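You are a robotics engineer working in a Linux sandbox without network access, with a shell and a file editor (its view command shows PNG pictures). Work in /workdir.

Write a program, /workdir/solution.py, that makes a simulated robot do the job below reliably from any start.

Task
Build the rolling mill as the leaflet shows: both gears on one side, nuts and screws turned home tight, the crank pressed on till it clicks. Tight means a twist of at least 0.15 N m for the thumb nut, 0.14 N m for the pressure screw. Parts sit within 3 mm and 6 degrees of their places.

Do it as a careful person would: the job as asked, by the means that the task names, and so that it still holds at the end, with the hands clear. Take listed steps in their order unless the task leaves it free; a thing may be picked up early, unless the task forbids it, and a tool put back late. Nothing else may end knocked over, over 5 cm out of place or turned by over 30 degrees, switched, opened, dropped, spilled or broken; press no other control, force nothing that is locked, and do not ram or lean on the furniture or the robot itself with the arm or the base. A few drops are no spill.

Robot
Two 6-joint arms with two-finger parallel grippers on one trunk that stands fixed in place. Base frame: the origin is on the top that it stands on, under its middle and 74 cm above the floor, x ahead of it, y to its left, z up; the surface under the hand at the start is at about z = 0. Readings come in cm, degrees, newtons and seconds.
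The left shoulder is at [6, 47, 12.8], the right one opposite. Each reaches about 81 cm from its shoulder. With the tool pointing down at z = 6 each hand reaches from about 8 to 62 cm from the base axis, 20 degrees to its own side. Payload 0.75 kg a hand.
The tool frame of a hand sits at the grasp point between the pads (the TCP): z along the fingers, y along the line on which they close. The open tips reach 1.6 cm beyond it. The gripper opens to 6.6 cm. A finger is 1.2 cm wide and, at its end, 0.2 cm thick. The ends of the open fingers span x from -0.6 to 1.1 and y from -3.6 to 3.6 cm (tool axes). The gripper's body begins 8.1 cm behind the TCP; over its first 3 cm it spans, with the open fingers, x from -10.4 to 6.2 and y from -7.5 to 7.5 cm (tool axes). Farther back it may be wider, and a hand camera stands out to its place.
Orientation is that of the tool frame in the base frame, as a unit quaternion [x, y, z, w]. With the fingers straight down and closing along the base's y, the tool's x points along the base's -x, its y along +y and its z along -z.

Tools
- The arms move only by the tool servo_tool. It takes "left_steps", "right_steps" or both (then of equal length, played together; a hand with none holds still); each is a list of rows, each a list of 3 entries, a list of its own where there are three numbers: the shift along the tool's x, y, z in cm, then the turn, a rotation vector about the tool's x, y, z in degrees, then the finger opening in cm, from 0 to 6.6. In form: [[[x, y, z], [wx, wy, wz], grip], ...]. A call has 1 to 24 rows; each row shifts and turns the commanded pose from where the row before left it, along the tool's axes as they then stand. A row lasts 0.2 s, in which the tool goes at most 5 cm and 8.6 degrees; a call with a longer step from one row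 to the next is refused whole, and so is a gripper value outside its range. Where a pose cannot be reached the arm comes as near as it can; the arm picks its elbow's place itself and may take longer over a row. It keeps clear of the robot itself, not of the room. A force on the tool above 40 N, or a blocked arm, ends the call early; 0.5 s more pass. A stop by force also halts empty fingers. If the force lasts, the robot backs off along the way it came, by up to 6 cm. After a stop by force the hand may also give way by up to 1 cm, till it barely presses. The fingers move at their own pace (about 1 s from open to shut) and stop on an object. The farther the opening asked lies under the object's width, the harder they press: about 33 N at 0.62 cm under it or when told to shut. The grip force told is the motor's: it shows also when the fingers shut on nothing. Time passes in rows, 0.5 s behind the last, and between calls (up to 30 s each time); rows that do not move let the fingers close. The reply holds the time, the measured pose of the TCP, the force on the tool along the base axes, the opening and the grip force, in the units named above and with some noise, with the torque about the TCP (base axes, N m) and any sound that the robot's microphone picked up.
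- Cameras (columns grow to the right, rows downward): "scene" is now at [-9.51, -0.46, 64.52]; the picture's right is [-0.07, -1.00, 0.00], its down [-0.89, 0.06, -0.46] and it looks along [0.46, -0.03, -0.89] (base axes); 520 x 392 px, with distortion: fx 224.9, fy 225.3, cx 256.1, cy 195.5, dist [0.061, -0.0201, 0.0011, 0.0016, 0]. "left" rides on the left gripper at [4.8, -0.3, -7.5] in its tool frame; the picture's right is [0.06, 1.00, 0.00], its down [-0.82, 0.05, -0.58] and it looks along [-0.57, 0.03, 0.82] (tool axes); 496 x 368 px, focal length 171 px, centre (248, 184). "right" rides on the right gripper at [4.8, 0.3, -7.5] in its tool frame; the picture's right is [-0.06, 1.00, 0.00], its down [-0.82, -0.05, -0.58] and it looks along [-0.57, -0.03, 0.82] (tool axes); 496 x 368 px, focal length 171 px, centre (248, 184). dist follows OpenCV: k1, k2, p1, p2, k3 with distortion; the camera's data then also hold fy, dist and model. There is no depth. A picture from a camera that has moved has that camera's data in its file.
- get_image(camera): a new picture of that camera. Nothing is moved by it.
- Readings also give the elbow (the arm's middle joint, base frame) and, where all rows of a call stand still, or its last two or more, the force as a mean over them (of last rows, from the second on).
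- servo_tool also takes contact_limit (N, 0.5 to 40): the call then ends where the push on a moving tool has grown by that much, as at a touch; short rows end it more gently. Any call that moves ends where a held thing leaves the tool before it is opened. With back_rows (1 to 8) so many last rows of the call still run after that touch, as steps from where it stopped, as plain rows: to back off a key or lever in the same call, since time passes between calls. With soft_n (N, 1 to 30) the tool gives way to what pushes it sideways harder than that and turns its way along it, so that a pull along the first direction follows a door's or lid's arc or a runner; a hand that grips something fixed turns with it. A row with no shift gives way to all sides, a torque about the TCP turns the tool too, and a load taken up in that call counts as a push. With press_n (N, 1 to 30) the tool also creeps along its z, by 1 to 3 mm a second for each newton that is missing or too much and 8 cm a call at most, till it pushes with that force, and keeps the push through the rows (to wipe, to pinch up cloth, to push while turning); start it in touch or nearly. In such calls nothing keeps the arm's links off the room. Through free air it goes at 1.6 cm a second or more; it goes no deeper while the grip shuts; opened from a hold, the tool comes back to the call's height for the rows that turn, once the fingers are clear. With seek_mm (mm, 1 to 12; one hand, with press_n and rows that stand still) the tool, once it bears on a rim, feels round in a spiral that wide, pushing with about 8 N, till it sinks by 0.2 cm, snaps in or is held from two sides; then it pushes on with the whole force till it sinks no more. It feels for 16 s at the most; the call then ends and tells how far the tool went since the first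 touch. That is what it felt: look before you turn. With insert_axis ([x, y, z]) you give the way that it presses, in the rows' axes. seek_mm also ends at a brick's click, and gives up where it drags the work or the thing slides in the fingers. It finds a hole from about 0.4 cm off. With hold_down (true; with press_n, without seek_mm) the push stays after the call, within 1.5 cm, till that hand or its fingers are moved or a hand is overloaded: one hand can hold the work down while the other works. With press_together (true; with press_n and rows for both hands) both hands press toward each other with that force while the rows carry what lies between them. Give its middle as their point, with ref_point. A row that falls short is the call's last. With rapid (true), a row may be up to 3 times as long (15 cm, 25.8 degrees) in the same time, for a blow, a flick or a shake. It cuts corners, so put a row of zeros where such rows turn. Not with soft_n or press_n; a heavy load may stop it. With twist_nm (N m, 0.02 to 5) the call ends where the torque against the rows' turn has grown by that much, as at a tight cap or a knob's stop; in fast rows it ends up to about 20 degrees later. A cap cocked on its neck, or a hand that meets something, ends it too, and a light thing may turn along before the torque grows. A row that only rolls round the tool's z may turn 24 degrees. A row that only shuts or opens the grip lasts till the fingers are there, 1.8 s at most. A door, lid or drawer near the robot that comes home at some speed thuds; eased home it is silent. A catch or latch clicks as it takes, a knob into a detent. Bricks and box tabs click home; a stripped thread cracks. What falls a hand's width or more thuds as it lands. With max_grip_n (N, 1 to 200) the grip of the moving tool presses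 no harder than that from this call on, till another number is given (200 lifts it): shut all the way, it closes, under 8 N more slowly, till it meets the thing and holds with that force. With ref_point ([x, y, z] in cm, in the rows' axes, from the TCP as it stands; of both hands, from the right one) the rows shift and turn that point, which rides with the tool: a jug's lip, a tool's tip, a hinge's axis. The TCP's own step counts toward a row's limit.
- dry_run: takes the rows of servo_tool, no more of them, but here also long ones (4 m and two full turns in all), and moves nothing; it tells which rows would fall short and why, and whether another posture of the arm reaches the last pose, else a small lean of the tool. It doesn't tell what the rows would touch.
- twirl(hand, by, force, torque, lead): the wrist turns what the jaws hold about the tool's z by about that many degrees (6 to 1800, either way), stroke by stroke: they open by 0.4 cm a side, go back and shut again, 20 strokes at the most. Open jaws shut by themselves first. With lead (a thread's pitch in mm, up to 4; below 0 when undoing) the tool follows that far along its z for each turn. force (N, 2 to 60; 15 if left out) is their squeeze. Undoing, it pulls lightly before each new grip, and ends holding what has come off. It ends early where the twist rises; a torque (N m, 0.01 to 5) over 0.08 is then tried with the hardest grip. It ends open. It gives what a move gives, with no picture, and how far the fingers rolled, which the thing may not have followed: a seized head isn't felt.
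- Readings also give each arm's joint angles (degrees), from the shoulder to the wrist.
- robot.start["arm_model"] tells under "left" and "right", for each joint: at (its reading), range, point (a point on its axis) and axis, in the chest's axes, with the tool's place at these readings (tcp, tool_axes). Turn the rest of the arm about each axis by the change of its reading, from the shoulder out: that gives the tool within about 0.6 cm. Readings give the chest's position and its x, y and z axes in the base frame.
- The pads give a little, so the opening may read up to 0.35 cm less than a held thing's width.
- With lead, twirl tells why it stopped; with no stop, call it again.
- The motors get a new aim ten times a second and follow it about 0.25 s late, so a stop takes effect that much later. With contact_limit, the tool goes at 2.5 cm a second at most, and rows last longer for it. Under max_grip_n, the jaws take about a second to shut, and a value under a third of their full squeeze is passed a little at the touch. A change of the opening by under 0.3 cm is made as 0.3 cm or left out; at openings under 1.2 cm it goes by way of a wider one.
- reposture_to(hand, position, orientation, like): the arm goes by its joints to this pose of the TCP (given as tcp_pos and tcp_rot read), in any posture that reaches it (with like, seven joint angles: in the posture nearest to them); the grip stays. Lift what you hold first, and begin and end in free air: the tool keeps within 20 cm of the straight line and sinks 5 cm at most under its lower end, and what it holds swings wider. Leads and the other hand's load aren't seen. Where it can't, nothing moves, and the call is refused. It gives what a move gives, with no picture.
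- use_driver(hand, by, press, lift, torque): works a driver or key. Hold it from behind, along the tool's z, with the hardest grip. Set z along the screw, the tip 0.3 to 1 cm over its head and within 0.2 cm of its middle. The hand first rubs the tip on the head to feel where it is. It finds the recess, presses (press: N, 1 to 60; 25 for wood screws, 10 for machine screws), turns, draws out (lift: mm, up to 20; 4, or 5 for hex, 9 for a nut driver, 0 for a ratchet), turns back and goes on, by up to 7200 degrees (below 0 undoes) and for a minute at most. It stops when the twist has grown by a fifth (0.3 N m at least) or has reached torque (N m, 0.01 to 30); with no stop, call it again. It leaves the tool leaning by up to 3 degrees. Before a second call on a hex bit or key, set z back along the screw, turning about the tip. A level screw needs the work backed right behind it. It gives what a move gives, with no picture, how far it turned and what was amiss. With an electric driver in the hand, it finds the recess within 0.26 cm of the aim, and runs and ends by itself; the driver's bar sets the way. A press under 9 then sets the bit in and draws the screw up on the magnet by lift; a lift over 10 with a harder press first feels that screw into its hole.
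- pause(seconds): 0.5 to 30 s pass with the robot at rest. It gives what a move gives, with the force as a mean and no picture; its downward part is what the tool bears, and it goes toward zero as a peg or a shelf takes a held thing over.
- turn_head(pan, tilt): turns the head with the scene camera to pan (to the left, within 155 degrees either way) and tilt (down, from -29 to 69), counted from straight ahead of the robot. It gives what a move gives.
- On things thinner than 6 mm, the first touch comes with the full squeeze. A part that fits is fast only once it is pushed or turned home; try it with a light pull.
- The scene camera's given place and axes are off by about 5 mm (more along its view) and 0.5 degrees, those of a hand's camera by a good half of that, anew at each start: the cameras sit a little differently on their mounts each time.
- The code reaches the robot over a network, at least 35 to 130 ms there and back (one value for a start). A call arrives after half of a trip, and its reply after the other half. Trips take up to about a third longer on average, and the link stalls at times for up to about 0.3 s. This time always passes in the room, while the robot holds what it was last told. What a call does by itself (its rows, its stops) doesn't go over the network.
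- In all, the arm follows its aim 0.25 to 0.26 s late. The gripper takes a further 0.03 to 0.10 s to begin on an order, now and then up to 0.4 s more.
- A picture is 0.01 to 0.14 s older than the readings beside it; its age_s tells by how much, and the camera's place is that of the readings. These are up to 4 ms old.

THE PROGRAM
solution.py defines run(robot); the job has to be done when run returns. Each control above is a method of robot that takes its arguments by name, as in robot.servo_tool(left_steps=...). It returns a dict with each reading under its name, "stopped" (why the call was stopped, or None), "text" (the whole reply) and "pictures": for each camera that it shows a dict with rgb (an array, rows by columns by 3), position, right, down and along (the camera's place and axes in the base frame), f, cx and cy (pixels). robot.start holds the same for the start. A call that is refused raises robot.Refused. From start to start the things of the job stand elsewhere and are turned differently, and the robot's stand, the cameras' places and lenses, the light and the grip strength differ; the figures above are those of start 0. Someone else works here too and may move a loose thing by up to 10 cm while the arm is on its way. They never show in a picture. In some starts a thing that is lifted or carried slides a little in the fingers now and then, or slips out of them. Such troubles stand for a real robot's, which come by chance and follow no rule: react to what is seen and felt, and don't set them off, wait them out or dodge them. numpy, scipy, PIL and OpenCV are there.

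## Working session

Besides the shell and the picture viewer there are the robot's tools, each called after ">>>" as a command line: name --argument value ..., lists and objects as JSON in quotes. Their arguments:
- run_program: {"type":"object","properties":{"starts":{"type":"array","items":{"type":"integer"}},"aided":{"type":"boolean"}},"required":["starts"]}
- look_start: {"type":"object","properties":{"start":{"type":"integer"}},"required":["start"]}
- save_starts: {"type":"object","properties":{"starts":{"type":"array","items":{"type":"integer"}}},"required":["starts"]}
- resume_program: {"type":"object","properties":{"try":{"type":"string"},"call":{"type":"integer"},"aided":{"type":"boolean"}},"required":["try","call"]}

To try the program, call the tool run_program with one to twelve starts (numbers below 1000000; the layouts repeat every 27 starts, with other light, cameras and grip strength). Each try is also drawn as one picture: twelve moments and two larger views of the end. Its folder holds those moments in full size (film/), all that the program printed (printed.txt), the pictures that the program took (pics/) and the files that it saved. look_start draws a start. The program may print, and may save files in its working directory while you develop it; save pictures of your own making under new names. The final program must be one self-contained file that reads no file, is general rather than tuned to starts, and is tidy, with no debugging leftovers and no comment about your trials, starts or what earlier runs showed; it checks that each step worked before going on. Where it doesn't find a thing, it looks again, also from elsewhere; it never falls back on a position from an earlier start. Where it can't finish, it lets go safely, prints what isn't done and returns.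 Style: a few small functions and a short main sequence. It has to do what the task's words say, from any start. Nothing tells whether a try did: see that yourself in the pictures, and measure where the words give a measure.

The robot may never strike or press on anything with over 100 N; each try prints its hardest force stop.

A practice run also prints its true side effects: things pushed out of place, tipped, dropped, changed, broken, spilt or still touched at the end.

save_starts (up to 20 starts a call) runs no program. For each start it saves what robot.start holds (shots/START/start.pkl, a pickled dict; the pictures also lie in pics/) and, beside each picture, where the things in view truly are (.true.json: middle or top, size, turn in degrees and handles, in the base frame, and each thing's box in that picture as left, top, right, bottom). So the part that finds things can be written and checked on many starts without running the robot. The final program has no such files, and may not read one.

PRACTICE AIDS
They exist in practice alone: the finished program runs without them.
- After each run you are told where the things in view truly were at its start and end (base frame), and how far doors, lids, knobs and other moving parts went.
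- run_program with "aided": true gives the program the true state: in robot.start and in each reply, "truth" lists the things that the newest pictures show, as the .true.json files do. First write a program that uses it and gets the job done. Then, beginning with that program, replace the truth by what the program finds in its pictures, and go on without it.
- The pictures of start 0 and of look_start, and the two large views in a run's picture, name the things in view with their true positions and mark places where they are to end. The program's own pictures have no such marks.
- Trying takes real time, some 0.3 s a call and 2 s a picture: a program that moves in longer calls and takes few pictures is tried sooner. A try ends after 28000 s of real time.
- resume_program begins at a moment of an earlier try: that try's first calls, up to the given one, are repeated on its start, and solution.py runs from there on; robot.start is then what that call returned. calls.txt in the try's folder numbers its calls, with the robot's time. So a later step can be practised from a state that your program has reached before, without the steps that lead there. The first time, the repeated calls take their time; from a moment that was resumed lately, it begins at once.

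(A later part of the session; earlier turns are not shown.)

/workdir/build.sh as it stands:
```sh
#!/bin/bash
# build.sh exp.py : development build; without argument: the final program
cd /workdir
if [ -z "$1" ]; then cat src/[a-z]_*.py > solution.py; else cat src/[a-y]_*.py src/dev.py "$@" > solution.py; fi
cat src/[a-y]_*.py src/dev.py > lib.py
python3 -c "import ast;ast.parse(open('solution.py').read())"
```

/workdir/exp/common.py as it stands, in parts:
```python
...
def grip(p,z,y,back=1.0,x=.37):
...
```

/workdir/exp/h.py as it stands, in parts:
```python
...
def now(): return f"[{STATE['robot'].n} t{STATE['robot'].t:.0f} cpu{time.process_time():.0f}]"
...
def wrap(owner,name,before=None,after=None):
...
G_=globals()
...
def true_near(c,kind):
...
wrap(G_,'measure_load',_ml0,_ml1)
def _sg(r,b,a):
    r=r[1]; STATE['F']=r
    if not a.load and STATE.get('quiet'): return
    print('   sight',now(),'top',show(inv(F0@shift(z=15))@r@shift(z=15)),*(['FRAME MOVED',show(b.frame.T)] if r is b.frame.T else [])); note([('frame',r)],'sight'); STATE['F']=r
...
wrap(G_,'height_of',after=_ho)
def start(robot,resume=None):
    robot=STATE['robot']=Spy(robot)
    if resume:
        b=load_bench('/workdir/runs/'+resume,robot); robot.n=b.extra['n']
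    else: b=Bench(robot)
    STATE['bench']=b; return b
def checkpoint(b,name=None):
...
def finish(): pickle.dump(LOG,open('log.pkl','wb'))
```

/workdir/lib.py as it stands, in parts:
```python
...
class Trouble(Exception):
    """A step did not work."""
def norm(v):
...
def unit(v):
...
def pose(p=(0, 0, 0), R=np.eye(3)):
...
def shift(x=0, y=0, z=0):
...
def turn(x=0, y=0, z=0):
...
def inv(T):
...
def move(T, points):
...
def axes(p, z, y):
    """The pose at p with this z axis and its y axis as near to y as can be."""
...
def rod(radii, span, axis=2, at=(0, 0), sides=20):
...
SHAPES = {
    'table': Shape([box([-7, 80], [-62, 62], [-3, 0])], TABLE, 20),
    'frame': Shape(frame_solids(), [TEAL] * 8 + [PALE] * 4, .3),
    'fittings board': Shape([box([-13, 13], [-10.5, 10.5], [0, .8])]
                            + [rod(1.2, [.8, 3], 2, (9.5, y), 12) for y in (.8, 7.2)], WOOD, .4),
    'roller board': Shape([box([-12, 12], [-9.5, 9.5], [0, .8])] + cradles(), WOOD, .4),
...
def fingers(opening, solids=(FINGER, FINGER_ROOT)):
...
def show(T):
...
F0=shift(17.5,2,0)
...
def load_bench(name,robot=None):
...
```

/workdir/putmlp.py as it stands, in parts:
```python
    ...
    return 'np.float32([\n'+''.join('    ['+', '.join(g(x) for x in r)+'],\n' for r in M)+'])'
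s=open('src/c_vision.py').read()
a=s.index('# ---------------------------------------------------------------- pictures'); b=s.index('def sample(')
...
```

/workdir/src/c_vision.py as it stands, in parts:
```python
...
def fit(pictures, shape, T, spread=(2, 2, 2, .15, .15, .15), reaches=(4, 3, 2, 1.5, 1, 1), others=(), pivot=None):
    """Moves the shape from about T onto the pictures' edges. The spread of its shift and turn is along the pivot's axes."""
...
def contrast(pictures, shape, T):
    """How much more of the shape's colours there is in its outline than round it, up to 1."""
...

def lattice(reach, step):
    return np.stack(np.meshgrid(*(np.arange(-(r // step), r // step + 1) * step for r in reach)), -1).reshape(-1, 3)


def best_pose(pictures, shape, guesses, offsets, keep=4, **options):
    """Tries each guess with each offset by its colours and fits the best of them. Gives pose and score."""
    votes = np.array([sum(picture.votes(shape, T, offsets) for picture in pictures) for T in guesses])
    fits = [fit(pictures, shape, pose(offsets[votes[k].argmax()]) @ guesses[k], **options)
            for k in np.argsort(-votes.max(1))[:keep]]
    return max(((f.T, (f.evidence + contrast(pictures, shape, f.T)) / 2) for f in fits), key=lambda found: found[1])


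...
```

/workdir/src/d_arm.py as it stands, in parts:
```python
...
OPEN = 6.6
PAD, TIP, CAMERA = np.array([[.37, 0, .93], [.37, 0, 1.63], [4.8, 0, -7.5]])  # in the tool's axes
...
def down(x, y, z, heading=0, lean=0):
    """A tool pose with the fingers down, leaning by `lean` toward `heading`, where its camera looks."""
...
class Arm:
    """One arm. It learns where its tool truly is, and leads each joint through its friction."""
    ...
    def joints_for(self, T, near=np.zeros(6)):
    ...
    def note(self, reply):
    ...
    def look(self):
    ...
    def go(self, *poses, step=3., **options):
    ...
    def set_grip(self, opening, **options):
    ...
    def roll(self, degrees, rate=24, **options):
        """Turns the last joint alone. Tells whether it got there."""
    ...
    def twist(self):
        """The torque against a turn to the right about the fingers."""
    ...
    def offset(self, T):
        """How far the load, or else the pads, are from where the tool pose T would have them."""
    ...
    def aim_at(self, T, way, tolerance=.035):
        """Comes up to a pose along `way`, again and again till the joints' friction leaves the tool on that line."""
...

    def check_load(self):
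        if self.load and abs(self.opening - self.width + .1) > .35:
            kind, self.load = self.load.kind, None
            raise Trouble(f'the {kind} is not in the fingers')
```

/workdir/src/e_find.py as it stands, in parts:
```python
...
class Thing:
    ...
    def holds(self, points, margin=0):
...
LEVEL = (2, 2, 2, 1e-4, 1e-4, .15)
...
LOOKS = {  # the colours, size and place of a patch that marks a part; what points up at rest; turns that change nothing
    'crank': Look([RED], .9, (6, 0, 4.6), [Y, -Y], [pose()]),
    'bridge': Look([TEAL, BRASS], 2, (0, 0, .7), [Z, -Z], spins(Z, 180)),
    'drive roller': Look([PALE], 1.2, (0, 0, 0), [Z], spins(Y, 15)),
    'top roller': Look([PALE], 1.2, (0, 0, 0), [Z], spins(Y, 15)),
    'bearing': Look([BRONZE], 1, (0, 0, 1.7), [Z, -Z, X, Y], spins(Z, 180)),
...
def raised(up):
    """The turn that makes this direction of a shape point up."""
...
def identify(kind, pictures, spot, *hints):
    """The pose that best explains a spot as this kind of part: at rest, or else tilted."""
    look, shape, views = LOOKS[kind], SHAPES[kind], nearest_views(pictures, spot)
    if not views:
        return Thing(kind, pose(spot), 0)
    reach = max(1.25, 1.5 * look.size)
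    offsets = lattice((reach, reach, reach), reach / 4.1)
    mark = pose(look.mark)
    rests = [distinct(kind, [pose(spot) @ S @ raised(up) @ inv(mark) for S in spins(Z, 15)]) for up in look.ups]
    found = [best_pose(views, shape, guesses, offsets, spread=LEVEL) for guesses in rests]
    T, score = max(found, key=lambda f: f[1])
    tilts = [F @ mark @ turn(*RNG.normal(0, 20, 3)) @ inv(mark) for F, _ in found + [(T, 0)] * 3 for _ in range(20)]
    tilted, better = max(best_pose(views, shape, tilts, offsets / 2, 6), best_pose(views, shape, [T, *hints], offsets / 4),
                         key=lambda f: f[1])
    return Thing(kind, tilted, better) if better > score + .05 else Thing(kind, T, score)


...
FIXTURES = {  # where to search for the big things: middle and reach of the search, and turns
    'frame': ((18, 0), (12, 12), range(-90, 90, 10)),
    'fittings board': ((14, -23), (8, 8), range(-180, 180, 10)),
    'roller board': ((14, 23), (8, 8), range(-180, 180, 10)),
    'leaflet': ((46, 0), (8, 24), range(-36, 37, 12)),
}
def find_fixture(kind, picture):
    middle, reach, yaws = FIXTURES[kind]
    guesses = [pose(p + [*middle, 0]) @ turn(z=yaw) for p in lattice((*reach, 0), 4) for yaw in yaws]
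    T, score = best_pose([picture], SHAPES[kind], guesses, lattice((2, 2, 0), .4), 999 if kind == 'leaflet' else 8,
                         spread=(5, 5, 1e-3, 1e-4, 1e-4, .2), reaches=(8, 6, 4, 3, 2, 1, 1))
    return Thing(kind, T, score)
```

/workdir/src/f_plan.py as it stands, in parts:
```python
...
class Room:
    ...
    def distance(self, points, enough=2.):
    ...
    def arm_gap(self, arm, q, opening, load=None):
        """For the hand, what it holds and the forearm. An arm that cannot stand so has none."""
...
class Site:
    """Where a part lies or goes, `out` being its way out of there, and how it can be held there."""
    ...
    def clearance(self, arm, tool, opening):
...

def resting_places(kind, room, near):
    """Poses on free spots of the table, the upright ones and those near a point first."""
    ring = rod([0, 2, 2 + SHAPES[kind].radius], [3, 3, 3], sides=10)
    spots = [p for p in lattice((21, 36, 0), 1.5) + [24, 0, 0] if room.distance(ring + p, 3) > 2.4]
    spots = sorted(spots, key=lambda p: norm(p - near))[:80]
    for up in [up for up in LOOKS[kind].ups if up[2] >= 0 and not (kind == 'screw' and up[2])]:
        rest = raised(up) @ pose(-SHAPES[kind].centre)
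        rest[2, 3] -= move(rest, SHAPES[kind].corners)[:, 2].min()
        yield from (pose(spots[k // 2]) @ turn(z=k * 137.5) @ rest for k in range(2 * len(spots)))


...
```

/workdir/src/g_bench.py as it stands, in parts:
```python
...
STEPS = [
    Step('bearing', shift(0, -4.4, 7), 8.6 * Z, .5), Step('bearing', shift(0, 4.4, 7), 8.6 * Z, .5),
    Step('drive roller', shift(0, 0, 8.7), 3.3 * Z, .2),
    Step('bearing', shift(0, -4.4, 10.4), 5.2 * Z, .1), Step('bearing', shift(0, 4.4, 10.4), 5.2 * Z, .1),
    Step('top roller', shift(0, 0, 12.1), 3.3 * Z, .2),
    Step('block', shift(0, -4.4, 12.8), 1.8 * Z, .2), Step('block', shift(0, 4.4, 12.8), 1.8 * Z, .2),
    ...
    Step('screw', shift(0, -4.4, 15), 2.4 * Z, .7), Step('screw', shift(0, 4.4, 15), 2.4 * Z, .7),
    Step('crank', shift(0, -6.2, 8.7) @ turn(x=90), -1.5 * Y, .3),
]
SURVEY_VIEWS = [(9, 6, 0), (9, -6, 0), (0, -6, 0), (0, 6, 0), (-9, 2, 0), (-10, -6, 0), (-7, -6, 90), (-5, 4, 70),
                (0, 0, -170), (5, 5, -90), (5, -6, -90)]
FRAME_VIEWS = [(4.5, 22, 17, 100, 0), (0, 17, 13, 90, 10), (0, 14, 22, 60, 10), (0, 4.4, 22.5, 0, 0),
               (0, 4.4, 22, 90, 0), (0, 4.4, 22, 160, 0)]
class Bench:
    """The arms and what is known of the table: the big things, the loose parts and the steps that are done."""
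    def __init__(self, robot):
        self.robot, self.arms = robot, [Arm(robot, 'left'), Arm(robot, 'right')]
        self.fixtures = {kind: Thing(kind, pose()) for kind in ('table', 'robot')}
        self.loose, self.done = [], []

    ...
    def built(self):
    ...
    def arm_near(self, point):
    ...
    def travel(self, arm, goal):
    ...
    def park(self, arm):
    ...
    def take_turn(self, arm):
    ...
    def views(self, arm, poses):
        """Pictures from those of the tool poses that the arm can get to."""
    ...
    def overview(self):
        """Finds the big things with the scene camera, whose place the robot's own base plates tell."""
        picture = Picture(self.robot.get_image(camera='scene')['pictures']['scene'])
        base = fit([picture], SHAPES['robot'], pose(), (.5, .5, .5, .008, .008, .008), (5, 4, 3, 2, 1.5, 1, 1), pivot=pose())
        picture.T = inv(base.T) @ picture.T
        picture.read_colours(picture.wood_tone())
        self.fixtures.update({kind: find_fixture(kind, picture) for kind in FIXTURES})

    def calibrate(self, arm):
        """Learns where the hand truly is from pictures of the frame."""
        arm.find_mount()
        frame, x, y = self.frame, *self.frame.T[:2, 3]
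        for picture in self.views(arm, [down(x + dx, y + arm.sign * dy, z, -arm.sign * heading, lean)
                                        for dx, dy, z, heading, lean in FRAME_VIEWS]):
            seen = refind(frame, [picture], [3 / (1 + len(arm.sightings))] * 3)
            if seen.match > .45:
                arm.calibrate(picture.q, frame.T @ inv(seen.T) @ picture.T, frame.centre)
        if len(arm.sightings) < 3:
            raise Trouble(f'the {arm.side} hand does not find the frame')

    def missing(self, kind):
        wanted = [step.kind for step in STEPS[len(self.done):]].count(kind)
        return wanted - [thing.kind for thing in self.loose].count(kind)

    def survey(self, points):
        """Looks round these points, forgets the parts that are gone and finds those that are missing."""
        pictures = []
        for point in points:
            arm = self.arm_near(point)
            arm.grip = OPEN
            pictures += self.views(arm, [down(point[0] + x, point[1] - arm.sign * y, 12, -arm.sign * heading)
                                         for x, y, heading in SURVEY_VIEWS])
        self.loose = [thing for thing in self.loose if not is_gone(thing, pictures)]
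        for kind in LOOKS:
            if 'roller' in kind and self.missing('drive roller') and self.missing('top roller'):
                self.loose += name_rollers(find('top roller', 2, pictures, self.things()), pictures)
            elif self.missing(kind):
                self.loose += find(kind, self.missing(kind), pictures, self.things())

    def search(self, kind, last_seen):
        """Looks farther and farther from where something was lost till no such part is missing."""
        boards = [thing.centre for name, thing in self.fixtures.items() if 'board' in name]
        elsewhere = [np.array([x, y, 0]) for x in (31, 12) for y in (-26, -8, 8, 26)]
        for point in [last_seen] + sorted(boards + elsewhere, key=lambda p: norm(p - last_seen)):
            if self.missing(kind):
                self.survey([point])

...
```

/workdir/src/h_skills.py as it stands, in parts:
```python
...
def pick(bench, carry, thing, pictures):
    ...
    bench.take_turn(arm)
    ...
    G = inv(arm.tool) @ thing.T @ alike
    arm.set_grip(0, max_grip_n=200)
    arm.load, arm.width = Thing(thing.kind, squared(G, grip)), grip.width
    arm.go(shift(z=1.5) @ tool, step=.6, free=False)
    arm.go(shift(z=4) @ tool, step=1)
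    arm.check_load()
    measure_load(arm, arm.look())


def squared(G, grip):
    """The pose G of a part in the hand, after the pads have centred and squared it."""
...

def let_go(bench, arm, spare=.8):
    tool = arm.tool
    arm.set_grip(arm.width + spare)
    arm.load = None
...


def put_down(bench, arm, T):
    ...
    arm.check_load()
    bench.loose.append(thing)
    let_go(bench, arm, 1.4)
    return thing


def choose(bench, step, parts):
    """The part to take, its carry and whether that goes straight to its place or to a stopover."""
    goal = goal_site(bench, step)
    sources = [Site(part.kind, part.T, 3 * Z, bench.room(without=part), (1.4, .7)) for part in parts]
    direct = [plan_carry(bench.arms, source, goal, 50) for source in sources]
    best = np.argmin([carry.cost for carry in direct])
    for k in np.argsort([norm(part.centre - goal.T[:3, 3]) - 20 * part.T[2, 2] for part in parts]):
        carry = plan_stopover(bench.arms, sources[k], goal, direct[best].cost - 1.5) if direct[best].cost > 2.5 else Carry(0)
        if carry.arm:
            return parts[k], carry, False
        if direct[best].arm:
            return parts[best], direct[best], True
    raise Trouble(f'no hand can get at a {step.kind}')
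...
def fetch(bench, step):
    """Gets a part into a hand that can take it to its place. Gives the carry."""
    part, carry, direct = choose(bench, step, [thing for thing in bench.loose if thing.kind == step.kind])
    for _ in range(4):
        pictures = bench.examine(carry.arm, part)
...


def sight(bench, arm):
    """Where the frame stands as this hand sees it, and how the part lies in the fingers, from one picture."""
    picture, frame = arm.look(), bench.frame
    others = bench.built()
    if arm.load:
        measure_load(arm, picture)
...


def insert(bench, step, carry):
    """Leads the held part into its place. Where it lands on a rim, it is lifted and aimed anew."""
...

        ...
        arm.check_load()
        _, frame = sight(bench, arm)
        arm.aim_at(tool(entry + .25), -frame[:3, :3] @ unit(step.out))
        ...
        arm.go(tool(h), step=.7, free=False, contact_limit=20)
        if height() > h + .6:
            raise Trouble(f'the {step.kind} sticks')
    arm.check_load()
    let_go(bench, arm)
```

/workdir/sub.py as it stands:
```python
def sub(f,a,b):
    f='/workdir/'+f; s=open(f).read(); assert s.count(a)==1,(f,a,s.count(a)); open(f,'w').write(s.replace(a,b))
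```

```bash
cd /workdir; head -8 runs/032_start2/printed.txt; python3 - <<'E'
from sub import sub
# --- arm
sub('src/d_arm.py',"""    def check_load(self):
        if self.load and abs(self.opening - self.width + .1) > .35:
            kind, self.load = self.load.kind, None
            raise Trouble(f'the {kind} is not in the fingers')""","""    def holds(self, width):
        return abs(self.opening + .1 - width) < .35

    def check_load(self):
        if self.load and not self.holds(self.width):
            kind, self.load = self.load.kind, self.load if self.opening > .3 else None
            raise Trouble(f'the {kind} has slipped')""")
# --- bench
sub('src/g_bench.py',"""        self.fixtures.update({kind: find_fixture(kind, picture) for kind in FIXTURES})
""","""        for kind in FIXTURES:
            seen, old = find_fixture(kind, picture), self.fixtures.get(kind)
            if not old or seen.score > score([picture], old.shape, fit([picture], old.shape, old.T, LEVEL)) + .05:
                self.fixtures[kind] = seen
""")
sub('src/c_vision.py',"""    return max(((f.T, (f.evidence + contrast(pictures, shape, f.T)) / 2) for f in fits), key=lambda found: found[1])
""","""    return max(((f.T, score(pictures, shape, f)) for f in fits), key=lambda found: found[1])
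""")
sub('src/c_vision.py',"""def lattice(reach, step):""","""def score(pictures, shape, found):
    return (found.evidence + contrast(pictures, shape, found.T)) / 2


def lattice(reach, step):""")
s=open('src/e_find.py').read()
s=s.replace("T, score = max(found","T, plain = max(found").replace("if better > score + .05 else Thing(kind, T, score)","if better > plain + .05 else Thing(kind, T, plain)")
s=s.replace("""    T, score = best_pose([picture], SHAPES[kind], guesses, lattice((2, 2, 0), .4), 999 if kind == 'leaflet' else 8,
                         spread=(5, 5, 1e-3, 1e-4, 1e-4, .2), reaches=(8, 6, 4, 3, 2, 1, 1))
    return Thing(kind, T, score)""","""    return Thing(kind, *best_pose([picture], SHAPES[kind], guesses, lattice((2, 2, 0), .4), 999 if kind == 'leaflet' else 8,
                                  spread=(5, 5, 1e-3, 1e-4, 1e-4, .2), reaches=(8, 6, 4, 3, 2, 1, 1)))""")
open('src/e_find.py','w').write(s)
sub('src/g_bench.py',"""            pictures += self.views(arm, [down(point[0] + x, point[1] - arm.sign * y, 12, -arm.sign * heading)
                                         for x, y, heading in SURVEY_VIEWS])""","""            for x, y, heading in SURVEY_VIEWS:
                poses = [down(point[0] + x, point[1] - arm.sign * y, z, -arm.sign * heading) for z in (12, 17, 25)]
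                pictures += islice(self.views(arm, poses), 1)""")
sub('src/g_bench.py',"""till no such part is missing.""","""till it has such a part.""")
sub('src/g_bench.py',"""            if self.missing(kind):
                self.survey([point])
""","""            if not self.parts(kind):
                self.survey([point])
        if not self.parts(kind):
            raise Trouble(f'no {kind} is to be seen')
""")
sub('src/g_bench.py',"""    def missing(self, kind):
        wanted = [step.kind for step in STEPS[len(self.done):]].count(kind)
        return wanted - [thing.kind for thing in self.loose].count(kind)
""","""    def parts(self, kind):
        return [thing for thing in self.loose if thing.kind == kind]

    def missing(self, kind):
        return [step.kind for step in STEPS[len(self.done):]].count(kind) - len(self.parts(kind))
""")
sub('src/g_bench.py',"self.loose, self.done = [], []","self.loose, self.done, self.last_seen = [], [], {}")
sub('src/g_bench.py',"def search(self, kind, last_seen):","def search(self, kind):")
sub('src/g_bench.py',"""        for point in [last_seen] + sorted(boards + elsewhere, key=lambda p: norm(p - last_seen)):""","""        last = self.last_seen.get(kind, self.fixtures['fittings board'].centre)
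        for point in [last] + sorted(boards + elsewhere, key=lambda p: norm(p - last)):""")
sub('src/g_bench.py',"""        arm.grip = OPEN
        pictures = list(islice""","""        arm.grip, self.last_seen[thing.kind] = OPEN, thing.centre
        pictures = list(islice""")
# --- skills
sub('src/h_skills.py',"""    arm.set_grip(0, max_grip_n=200)
    arm.load, arm.width = Thing(thing.kind, squared(G, grip)), grip.width
""","""    arm.set_grip(0, max_grip_n=200)
    arm.load, arm.width = Thing(thing.kind, squared(G, grip)), grip.width
    if not arm.holds(grip.width):
        let_go(arm, carry.start.opening)
        raise Trouble(f'the fingers miss the {thing.kind}')
""")
sub('src/h_skills.py',"""def let_go(bench, arm, spare=.8):
    tool = arm.tool
    arm.set_grip(arm.width + spare)""","""def let_go(arm, opening):
    tool = arm.tool
    arm.set_grip(opening)""")
sub('src/h_skills.py',"""    bench.loose.append(thing)
    let_go(bench, arm, 1.4)
    return thing
""","""    bench.loose.append(thing)
    let_go(arm, arm.width + 1.4)
    return thing


def set_aside(bench, arm):
    \"\"\"Lowers what the hand holds onto a free spot of the table, tilted as it is.\"\"\"
    room, load, turned = bench.room(arm), arm.load, pose(R=arm.tool[:3, :3])
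    for spot, yaw in product(free_spots(load.kind, room, arm.tool[:3, 3]), (0, 45, -45, 90, -90)):
        T = pose(spot + .3 * Z) @ turn(z=yaw) @ lying(load.shape, turned @ load.T)
        if Site(load.kind, T, 3 * Z, room).clearance(arm, T @ inv(load.T), arm.opening + 1.4) > .1:
            bench.travel(arm, shift(z=3) @ T @ inv(load.T))
            arm.go(T @ inv(load.T), step=.6, free=False)
            bench.last_seen[load.kind] = spot
            return let_go(arm, arm.opening + 1.4)
    raise Trouble(f'there is no room for the {load.kind}')
""")
sub('src/f_plan.py',"""def resting_places(kind, room, near):
    \"\"\"Poses on free spots of the table, the upright ones and those near a point first.\"\"\"
    ring = rod([0, 2, 2 + SHAPES[kind].radius], [3, 3, 3], sides=10)
    spots = [p for p in lattice((21, 36, 0), 1.5) + [24, 0, 0] if room.distance(ring + p, 3) > 2.4]
    spots = sorted(spots, key=lambda p: norm(p - near))[:80]
    for up in [up for up in LOOKS[kind].ups if up[2] >= 0 and not (kind == 'screw' and up[2])]:
        rest = raised(up) @ pose(-SHAPES[kind].centre)
        rest[2, 3] -= move(rest, SHAPES[kind].corners)[:, 2].min()
        yield from (pose(spots[k // 2]) @ turn(z=k * 137.5) @ rest for k in range(2 * len(spots)))
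""","""def free_spots(kind, room, near):
    \"\"\"Spots of the bare table with room for such a part, those near a point first.\"\"\"
    ring = rod([0, 2, 2 + SHAPES[kind].radius], [3, 3, 3], sides=10)
    spots = [p for p in lattice((21, 36, 0), 1.5) + [24, 0, 0] if room.distance(ring + p, 3) > 2.4]
    return sorted(spots, key=lambda p: norm(p - near))[:80]


def lying(shape, T):
    \"\"\"The pose, turned like T, in which a shape touches the table with its middle over the origin.\"\"\"
    return pose(-np.r_[move(T, shape.centre)[:2], move(T, shape.corners)[:, 2].min()]) @ T


def resting_places(kind, room, near):
    \"\"\"Poses on free spots, the upright ones first.\"\"\"
    spots = free_spots(kind, room, near)
    for up in [up for up in LOOKS[kind].ups if up[2] >= 0 and not (kind == 'screw' and up[2])]:
        rest = lying(SHAPES[kind], raised(up))
        yield from (pose(spots[k // 2]) @ turn(z=k * 137.5) @ rest for k in range(2 * len(spots)))
""")
sub('src/h_skills.py',"""    part, carry, direct = choose(bench, step, [thing for thing in bench.loose if thing.kind == step.kind])
""","""    bench.search(step.kind)
    part, carry, direct = choose(bench, step, bench.parts(step.kind))
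""")
sub('src/h_skills.py',"""        if height() > h + .6:
            raise Trouble(f'the {step.kind} sticks')
    arm.check_load()
    let_go(bench, arm)""","""        if height() > h + .6:
            arm.go(tool(entry + 1), step=1, free=False)
            raise Trouble(f'the {step.kind} sticks')
    arm.check_load()
    bench.last_seen[step.kind] = arm.tool[:3, 3]
    let_go(arm, arm.width + .8)""")
E
cat > src/i_fasten.py <<'E'


# ---------------------------------------------------------------- checking and fastening

def seat(bench, step, sights):
    """How far out of its place a part stands in these sights, and how clearly it shows."""
    frame, shape, out = bench.frame, SHAPES[step.kind], unit(step.out)
    for picture, seen in sights:
        picture.T = frame.T @ inv(seen) @ picture.T
    pictures, along = [picture for picture, _ in sights], frame.T @ axes(step.place[:3, 3], out, X)
    sway = .3 if step.kind == 'crank' else 1e-4
    fits = [fit(pictures, shape, frame.T @ pose(out * h) @ step.place, (.05, .05, .3, sway / 3, sway / 3, sway),
                (4, 3, 2, 1.5, 1), [frame] + bench.built(), along) for h in np.arange(0, norm(step.out), .4)]
    best = max(fits, key=lambda f: score(pictures, shape, f))
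    return (inv(along) @ best.T)[2, 3], best, contrast(pictures, shape, best.T)


def inspect(bench, step):
    """Looks at a place from the side and from above. Tells whether the part is in it."""
    arm = bench.arm_near((bench.frame.T @ step.place)[:3, 3])
    arm.grip = OPEN
    sights = [sight(bench, arm, picture) for picture in bench.views(arm, bench.frame_views(arm)[1:4])]
    height, found, colour = seat(bench, step, sights)
    return True


KNOBS = {'nut': (2.2, 2.35), 'screw': (3., 6.5)}  # the knob's width and the tool's height over the part's place


def regrip(bench, arm, step, roll, offset=(0, 0, 0)):
    """Opens, rolls the wrist back and shuts on the knob. Gives the part's height."""
    width, up = KNOBS[step.kind]
    arm.set_grip(width + 1.6)
    arm.roll(roll - np.degrees(arm.goal[5]))
    picture, frame = sight(bench, arm, arm.look())
    tool = axes(move(frame @ step.place, up * Z), -Z, arm.tool[:3, 1]) @ pose(offset)
    if norm(arm.offset(tool) * [1, 1, .6]) > .15:
        arm.aim_at(tool, -Z, .07)
    arm.set_grip(0, max_grip_n=200)
    if not arm.holds(width):
        raise Trouble(f'the {step.kind} is not between the fingers')
    return seat(bench, step, [(picture, frame)])[0]


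def snug(bench, arm, step):
    """A short stroke with the knob deep in the pads. Gives the highest twist."""
    across = bench.frame.T @ down(*step.place[:3, 3], heading=12)
    regrip(bench, arm, step, np.degrees(arm.joints_for(across)[5]), (-PAD[0], 0, .35))
    slack, highest = arm.twist(), 0
    for _ in range(10):
        if highest < .32:
            arm.roll(2.5)
            highest = max(highest, arm.twist() - slack)
    return highest


def screw_home(bench, step):
    """Turns a nut or screw down, stroke by stroke, and pulls it tight."""
    (width, up), place = KNOBS[step.kind], (bench.frame.T @ step.place)[:3, 3]
    arm = bench.arm_near(place)
    arm.grip = width + 1.6
    bench.take_turn(arm)
    bench.travel(arm, down(*place + (up + 3) * Z, -arm.sign * 60))
    for _ in range(12):
        height = regrip(bench, arm, step, -165)
        if not arm.roll(330, 14, twist_nm=.15) and height < .35:
            break
    else:
        raise Trouble(f'the {step.kind} does not come home')
    twists = [snug(bench, arm, step)]
    while len(twists) < 3 and twists[-1] < .28:
        twists.append(snug(bench, arm, step))
    let_go(arm, width + 1.6)
    if twists[-1] < .18:
        raise Trouble(f'the {step.kind} is not tight')


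def set_fingertips(bench, arm, point, way):
    """Brings the shut fingertips up to a point, leaning so as to push along `way`. Gives that pose."""
    poses = [axes(point - .45 * way, slope * way - Z, side * np.cross(way, Z)) @ pose(-TIP)
             for slope in (.7, 1, .5) for side in (1, -1)]
    room = bench.room(arm)
    tool = max(poses, key=lambda T: min(1.5, room.arm_gap(arm, arm.joints_for(pose(-2 * way) @ T), 0)))
    arm.grip = 0
    bench.travel(arm, pose(-3 * way) @ tool)
    arm.go(pose(-1.5 * way) @ tool, step=.7)
    arm.go(pose(-.6 * way) @ tool, step=.4)
    return tool


def press_home(bench, step):
    """The right hand presses on the crank's hub while the left hand backs the gear at the shaft's other end."""
    (left, right), frame = bench.arms, bench.frame.T
    ways = {left: -frame[:3, 1], right: frame[:3, 1]}
    tools = {arm: set_fingertips(bench, arm, move(frame, (0, y, 8.65)), ways[arm]) for arm, y in ((left, 7.3), (right, -8.7))}
    leads = {arm: -.6 * ways[arm] for arm in ways}
    for _ in range(70):
        arm = left if left.offset(tools[left]) @ ways[left] < 0 else right
        astray = np.cross(ways[arm], np.cross(arm.offset(tools[arm]), ways[arm]))
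        leads[arm] += .15 * ways[arm] - np.clip(.5 * astray, -.15, .15)
        stopped = not arm.go(pose(leads[arm]) @ tools[arm], free=False)
        clicked = any(sound in arm.reply['text'] for sound in ('snap', 'click'))
        if clicked or stopped or ways[right] @ right.reply['right_force'] < -37:
            break
    for share, back in ((.5, 0), (0, .6), (0, 3)):
        for arm in (right, left):
            arm.go(pose(share * leads[arm] - back * ways[arm]) @ tools[arm], step=.7, free=False)
    if not clicked:
        raise Trouble('the crank does not click')
E
cat > src/y_main.py <<'E'


# ---------------------------------------------------------------- the job

FASTENINGS = {'nut': screw_home, 'screw': screw_home, 'crank': press_home}


def clear_hands(bench):
    """Lays down whatever the hands hold and takes them out of the way."""
    for arm in bench.arms:
        if arm.load:
            set_aside(bench, arm)
        elif arm.grip < arm.opening - .3:
            let_go(arm, arm.opening + 1.2)
    for arm in sorted(bench.arms, key=lambda arm: -arm.tool[2, 3]):
        bench.park(arm)


def prepare(bench, again):
    for arm in bench.arms:
        bench.calibrate(arm)
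    bench.survey([thing.centre for kind, thing in bench.fixtures.items() if 'board' in kind])


def assemble(bench, again, step):
    if not (again and False and inspect(bench, step)):
        insert(bench, step, fetch(bench, step))
        if not inspect(bench, step):
            raise Trouble(f'the {step.kind} is not in its place')
    if step.kind in FASTENINGS:
        FASTENINGS[step.kind](bench, step)
    bench.done.append(step)


def persist(bench, action, *details):
    """Tries something several times. In between, the hands are cleared and the table is looked over anew."""
    for attempt in range(8):
        try:
            if attempt or action is prepare:
                clear_hands(bench)
                bench.overview()
            return action(bench, attempt > 0, *details)
        except (Trouble, bench.robot.Refused) as trouble:
            print('Hitch:', trouble)
    raise Trouble('too many hitches')
E
cat > src/z_run.py <<'E'


def run(robot):
    bench = Bench(robot)
    bench.overview()
    try:
        persist(bench, prepare)
        for step in STEPS:
            persist(bench, assemble, step)
        print('The mill is built.')
    except Trouble:
        print('Not done:', ', '.join(step.kind for step in STEPS[len(bench.done):]))
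    try:
        persist(bench, lambda bench, again: clear_hands(bench))
    except Trouble:
        print('Not done: the hands are not parked')
E
python3 - <<'E'
from sub import sub
sub('src/g_bench.py',"shift(0, -6.2, 8.7) @ turn(x=90), -1.5 * Y, .3)","shift(0, -6.2, 8.65) @ turn(x=90) @ turn(z=-90), -1.5 * Y, .3)")
sub('src/g_bench.py',"""        frame, x, y = self.frame, *self.frame.T[:2, 3]
        for picture in self.views(arm, [down(x + dx, y + arm.sign * dy, z, -arm.sign * heading, lean)
                                        for dx, dy, z, heading, lean in FRAME_VIEWS]):
""","""        frame = self.frame
        for picture in self.views(arm, self.frame_views(arm)):
""")
sub('src/g_bench.py',"""    def calibrate(self, arm):""","""    def frame_views(self, arm):
        return [self.frame.T @ down(x, arm.sign * y, z, -arm.sign * heading, lean) for x, y, z, heading, lean in FRAME_VIEWS]

    def calibrate(self, arm):""")
sub('src/h_skills.py',"""def sight(bench, arm):
    \"\"\"Where the frame stands as this hand sees it, and how the part lies in the fingers, from one picture.\"\"\"
    picture, frame = arm.look(), bench.frame
    others = bench.built()
""","""def sight(bench, arm, picture):
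    \"\"\"Measures how the part lies in the fingers. Gives the picture and where the frame stands as this hand sees it.\"\"\"
    frame, others = bench.frame, bench.built()
""")
sub('src/h_skills.py',"_, frame = sight(bench, arm)","_, frame = sight(bench, arm, arm.look())")
s=open('exp/h.py').read()
a=s.index("def _sg("); b=s.index("def start(robot")
s=s[:a]+'''def _sg(r,b,a,p):
    r=r[1]; STATE['F']=r; note([('frame',r)],'sight')
    if a.load or r is b.frame.T: print('   sight',now(),'top',show(inv(F0@shift(z=15))@r@shift(z=15)),*(['FRAME MOVED',show(b.frame.T)] if r is b.frame.T else []))
wrap(G_,'sight',after=_sg)
wrap(G_,'let_go',before=lambda a,*x:print('   let go',now(),a.load and show(inv(STATE.get('F',F0))@a.tool@a.load.T),a.reply[a.side+'_force']))
def _ho(r,b,st,S):
    t=true_near(move(r[1].T,SHAPES[st.kind].centre),st.kind); note([(st.kind,r[1].T)],'seat')
    print('   seat',now(),st.kind,len(S),'h%.2f m%.2f e%.2f c%.2f'%(r[0],r[1].match,r[1].evidence,r[2]),t and (t['centre'],t['yaw'],t['tilt']))
wrap(G_,'seat',after=_ho)
wrap(G_,'snug',after=lambda r,b,a,st:print('   snug',now(),round(r,3),a.reply[a.side+'_grip_force']))
wrap(G_,'set_aside',before=lambda b,a:print('  set aside',now(),a.side))
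wrap(G_,'press_home',after=lambda r,b,s:print('  pressed',now()))
VERDICT=[]
def _as(r,b,again,st):
    f=true_near(F0[:3,3],'frame'); F=shift(*f['centre'][:2])@turn(z=(f['yaw']+180)%180-90) if f else F0
    c=move(F@st.place,SHAPES[st.kind].centre); t=true_near(c,st.kind); d=norm(t['centre']-c) if t else 99
    VERDICT.append(f"{st.kind[:2]}{'' if d<.35 else '!%.1f'%d}"); print('   TRUE',t and t['centre'],'off %.2f'%d,'frame',f and (f['centre'],f['yaw'],f['tilt'])); checkpoint(b)
    if d>.6 and STATE.get('strict',True): raise SystemExit
wrap(G_,'assemble',after=_as)
wrap(G_,'prepare',after=lambda r,b,a:checkpoint(b))
def _ch(b):
    if STATE['robot'].n>3: checkpoint(b,'trouble'); VERDICT.append('(h)')
wrap(G_,'clear_hands',before=_ch)
def full(robot,resume=None,upto=14):
    import traceback,resource
    b=start(robot,resume); b.__dict__.setdefault('last_seen',{})
    try:
        if not resume: b.overview(); persist(b,prepare)
        for step in STEPS[len(b.done):upto]: persist(b,assemble,step)
        for a in b.arms: b.park(a)
    except SystemExit: pass
    except Exception: traceback.print_exc(file=sys.stdout); checkpoint(b,'crash')
    finish(); print('RESULT',now(),*VERDICT,resource.getrusage(0).ru_maxrss//1024,'MB')
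import sys,builtins
_out=open('log.txt','w')
def print(*a,**k):
    k.pop('flush',0); k.pop('file',0); builtins.print(*a,**k,file=_out,flush=True)
    if a and str(a[0]).startswith(('RESULT','Hitch')): builtins.print(*a,**k)
'''+s[b:]
open('exp/h.py','w').write(s)
E
echo "def run(robot): full(robot)" > exp/full.py; ./build.sh exp/h.py exp/full.py
cat > mon.sh <<'E'
while true; do echo $(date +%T) $(free -m | sed -n 2p) $(ps aux | grep -c "[p]ython") $(uptime | sed 's/.*load/load/'); sleep 30; done
E
nohup bash mon.sh > v/mon.txt 2>&1 &
```

```text
   press right 0.15 [ 0.06 -0.19 -0.32] [-0.1, 2.8, 1.0] [-2.8, -7.3, -0.3]
   press right 0.3 [ 0.05 -0.15 -0.39] [0.0, 2.8, 1.5] [-1.7, -7.9, -1.7]
   press right 0.45 [ 0.13  0.08 -0.31] [-0.6, 2.8, 1.6] [-2.0, -7.5, -1.3]
   press right 0.6 [ 0.16  0.21 -0.3 ] [0.9, 3.5, 1.3] [-1.8, -8.1, -1.0]
   press right 0.75 [-0.01  0.56 -0.1 ] [-0.3, 1.5, 1.2] [-0.6, -5.5, 0.2]
   press right 0.9 [ 0.01  0.63 -0.18] [-0.5, 2.1, 0.8] [-1.2, -7.2, -0.4]
   press right 1.05 [ 0.07  0.64 -0.3 ] [-0.6, 2.4, 0.4] [-2.4, -9.9, -0.2]
   press right 1.2 [ 0.12  0.65 -0.45] [1.1, 2.3, 0.7] [-2.5, -13.8, -0.5]
```

```bash
cd /workdir; cat runs/032_start2/calls.txt | tail -38 | head -12; ls runs/032_start2/film; python3 - <<'E'
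from lib import *
b=load_bench('runs/031_start2/c1024.pkl'); a=b.arms[0]; way=-Y; point=move(b.frame.T,(0,7.3,8.65))
room=b.room(a)
for slope in (.7,1,.5):
  for side in (1,-1):
    T=axes(point - .45 * way, slope * way - Z, side * np.cross(way, Z)) @ pose(-TIP); q=a.joints_for(pose(-2*way)@T)
    print(slope,side,np.degrees(q).round(),room.arm_gap(a,q,0))
E
```

```text
1023 1752.9 s servo_tool
1024 1753.0 s get_image
1025 1758.5 s servo_tool
1026 1759.8 s servo_tool
1027 1761.5 s servo_tool
1028 1767.1 s servo_tool
1029 1768.1 s servo_tool
1030 1769.3 s servo_tool
1031 1770.3 s servo_tool
1032 1771.1 s servo_tool
1033 1772.0 s servo_tool
1034 1772.8 s servo_tool
00_1696s.png
01_1696s.png
02_1696s.png
03_1785s.png
04_1785s.png
05_1785s.png
06_1785s.png
07_1785s.png
08_1785s.png
09_1796s.png
10_1796s.png
11_1796s.png
0.7 1 [ -63.  -11.  136.  -37.   26. -127.] 1.880294049492358
0.7 -1 [-63. -10. 134. -35.  27.  51.] 1.9236878460199545
1 1 [-60. -12. 143. -72.  21. -90.] 1.8962934087161498
1 -1 [-60. -12. 141. -69.  21.  87.] 1.9329690171023606
0.5 1 [ -65.   -8.  129.  -20.   35. -144.] 1.8803298012545269
0.5 -1 [-66.  -8. 128. -20.  35.  35.] 0.7274335912399028
```

View /workdir/runs/032_start2/film.png

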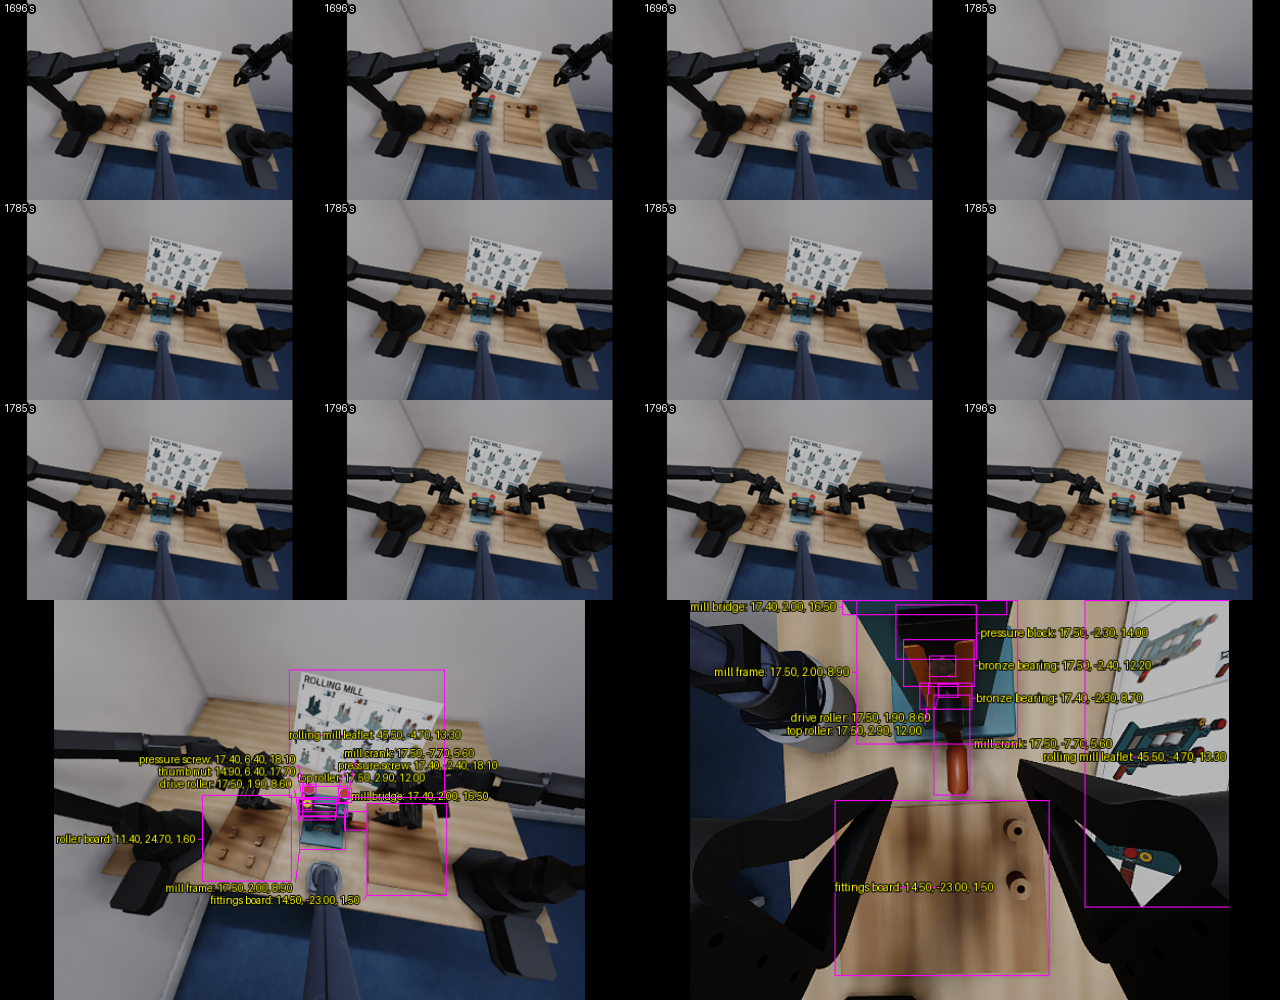

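```bash
cd /workdir; python3 - <<'E'
from sub import sub
sub('src/y_main.py',"""def assemble(bench, again, step):
    if not (again and False and inspect(bench, step)):
        insert(bench, step, fetch(bench, step))
        if not inspect(bench, step):
            raise Trouble(f'the {step.kind} is not in its place')
    if step.kind in FASTENINGS:
        FASTENINGS[step.kind](bench, step)
    bench.done.append(step)
""","""def assemble(bench, again, number):
    step, before, after = STEPS[number], STEPS[:number], STEPS[:number + 1]
    bench.done = after
    if not (again and inspect(bench, step)):
        bench.done = before
        insert(bench, step, fetch(bench, step))
        bench.done = after
        if not inspect(bench, step):
            raise Trouble(f'the {step.kind} is not in its place')
    if step.kind in FASTENINGS:
        FASTENINGS[step.kind](bench, step)
""")
sub('src/i_fasten.py',"[frame] + bench.built(), along)","[frame] + bench.built()[:-1], along)")
sub('src/i_fasten.py',"""        clicked = any(""","""        left.note(arm.reply)
        clicked = any(""")
sub('src/i_fasten.py',"""    return True
""","""    return judge(bench, step, height, found, colour)
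""")
sub('src/z_run.py',"""        for step in STEPS:
            persist(bench, assemble, step)""","""        for number in range(len(STEPS)):
            persist(bench, assemble, number)""")
sub('exp/h.py',"""def _as(r,b,again,st):
""","""def judge(b,st,h,f,c):
    fr=true_near(F0[:3,3],'frame'); F=shift(*fr['centre'][:2])@turn(z=(fr['yaw']+180)%180-90) if fr else F0
    c=move(F@st.place,SHAPES[st.kind].centre); t=true_near(c,st.kind); d=norm(t['centre']-c) if t else 99
    print('   JUDGE %.2f'%d); return d<(1.3 if st.kind=='crank' else 1. if st.kind in KNOBS else .5)
_go=Arm.go
def go_(a,*p,**k):
    r=_go(a,*p,**k)
    if STATE.get('press') and k.get('free') is False: print('     press',now(),a.side,move(inv(STATE['bench'].frame.T)@a.tool,TIP),a.reply[a.side+'_force'])
    return r
Arm.go=go_
wrap(G_,'set_fingertips',after=lambda r,b,a,*x:STATE.update(press=1))
def _as(r,b,again,k):
    st=STEPS[k]; STATE['press']=0
""")
sub('exp/h.py',"for step in STEPS[len(b.done):upto]: persist(b,assemble,step)","for k in range(len(b.done) if first is None else first,upto): persist(b,assemble,k)")
sub('exp/h.py',"def full(robot,resume=None,upto=14):","def full(robot,resume=None,first=None,upto=14):")
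sub('exp/h.py',"""wrap(G_,'press_home',after=lambda r,b,s:print('  pressed',now()))
""","")
E
./build.sh exp/h.py exp/full.py
```

```text
(no output)
```

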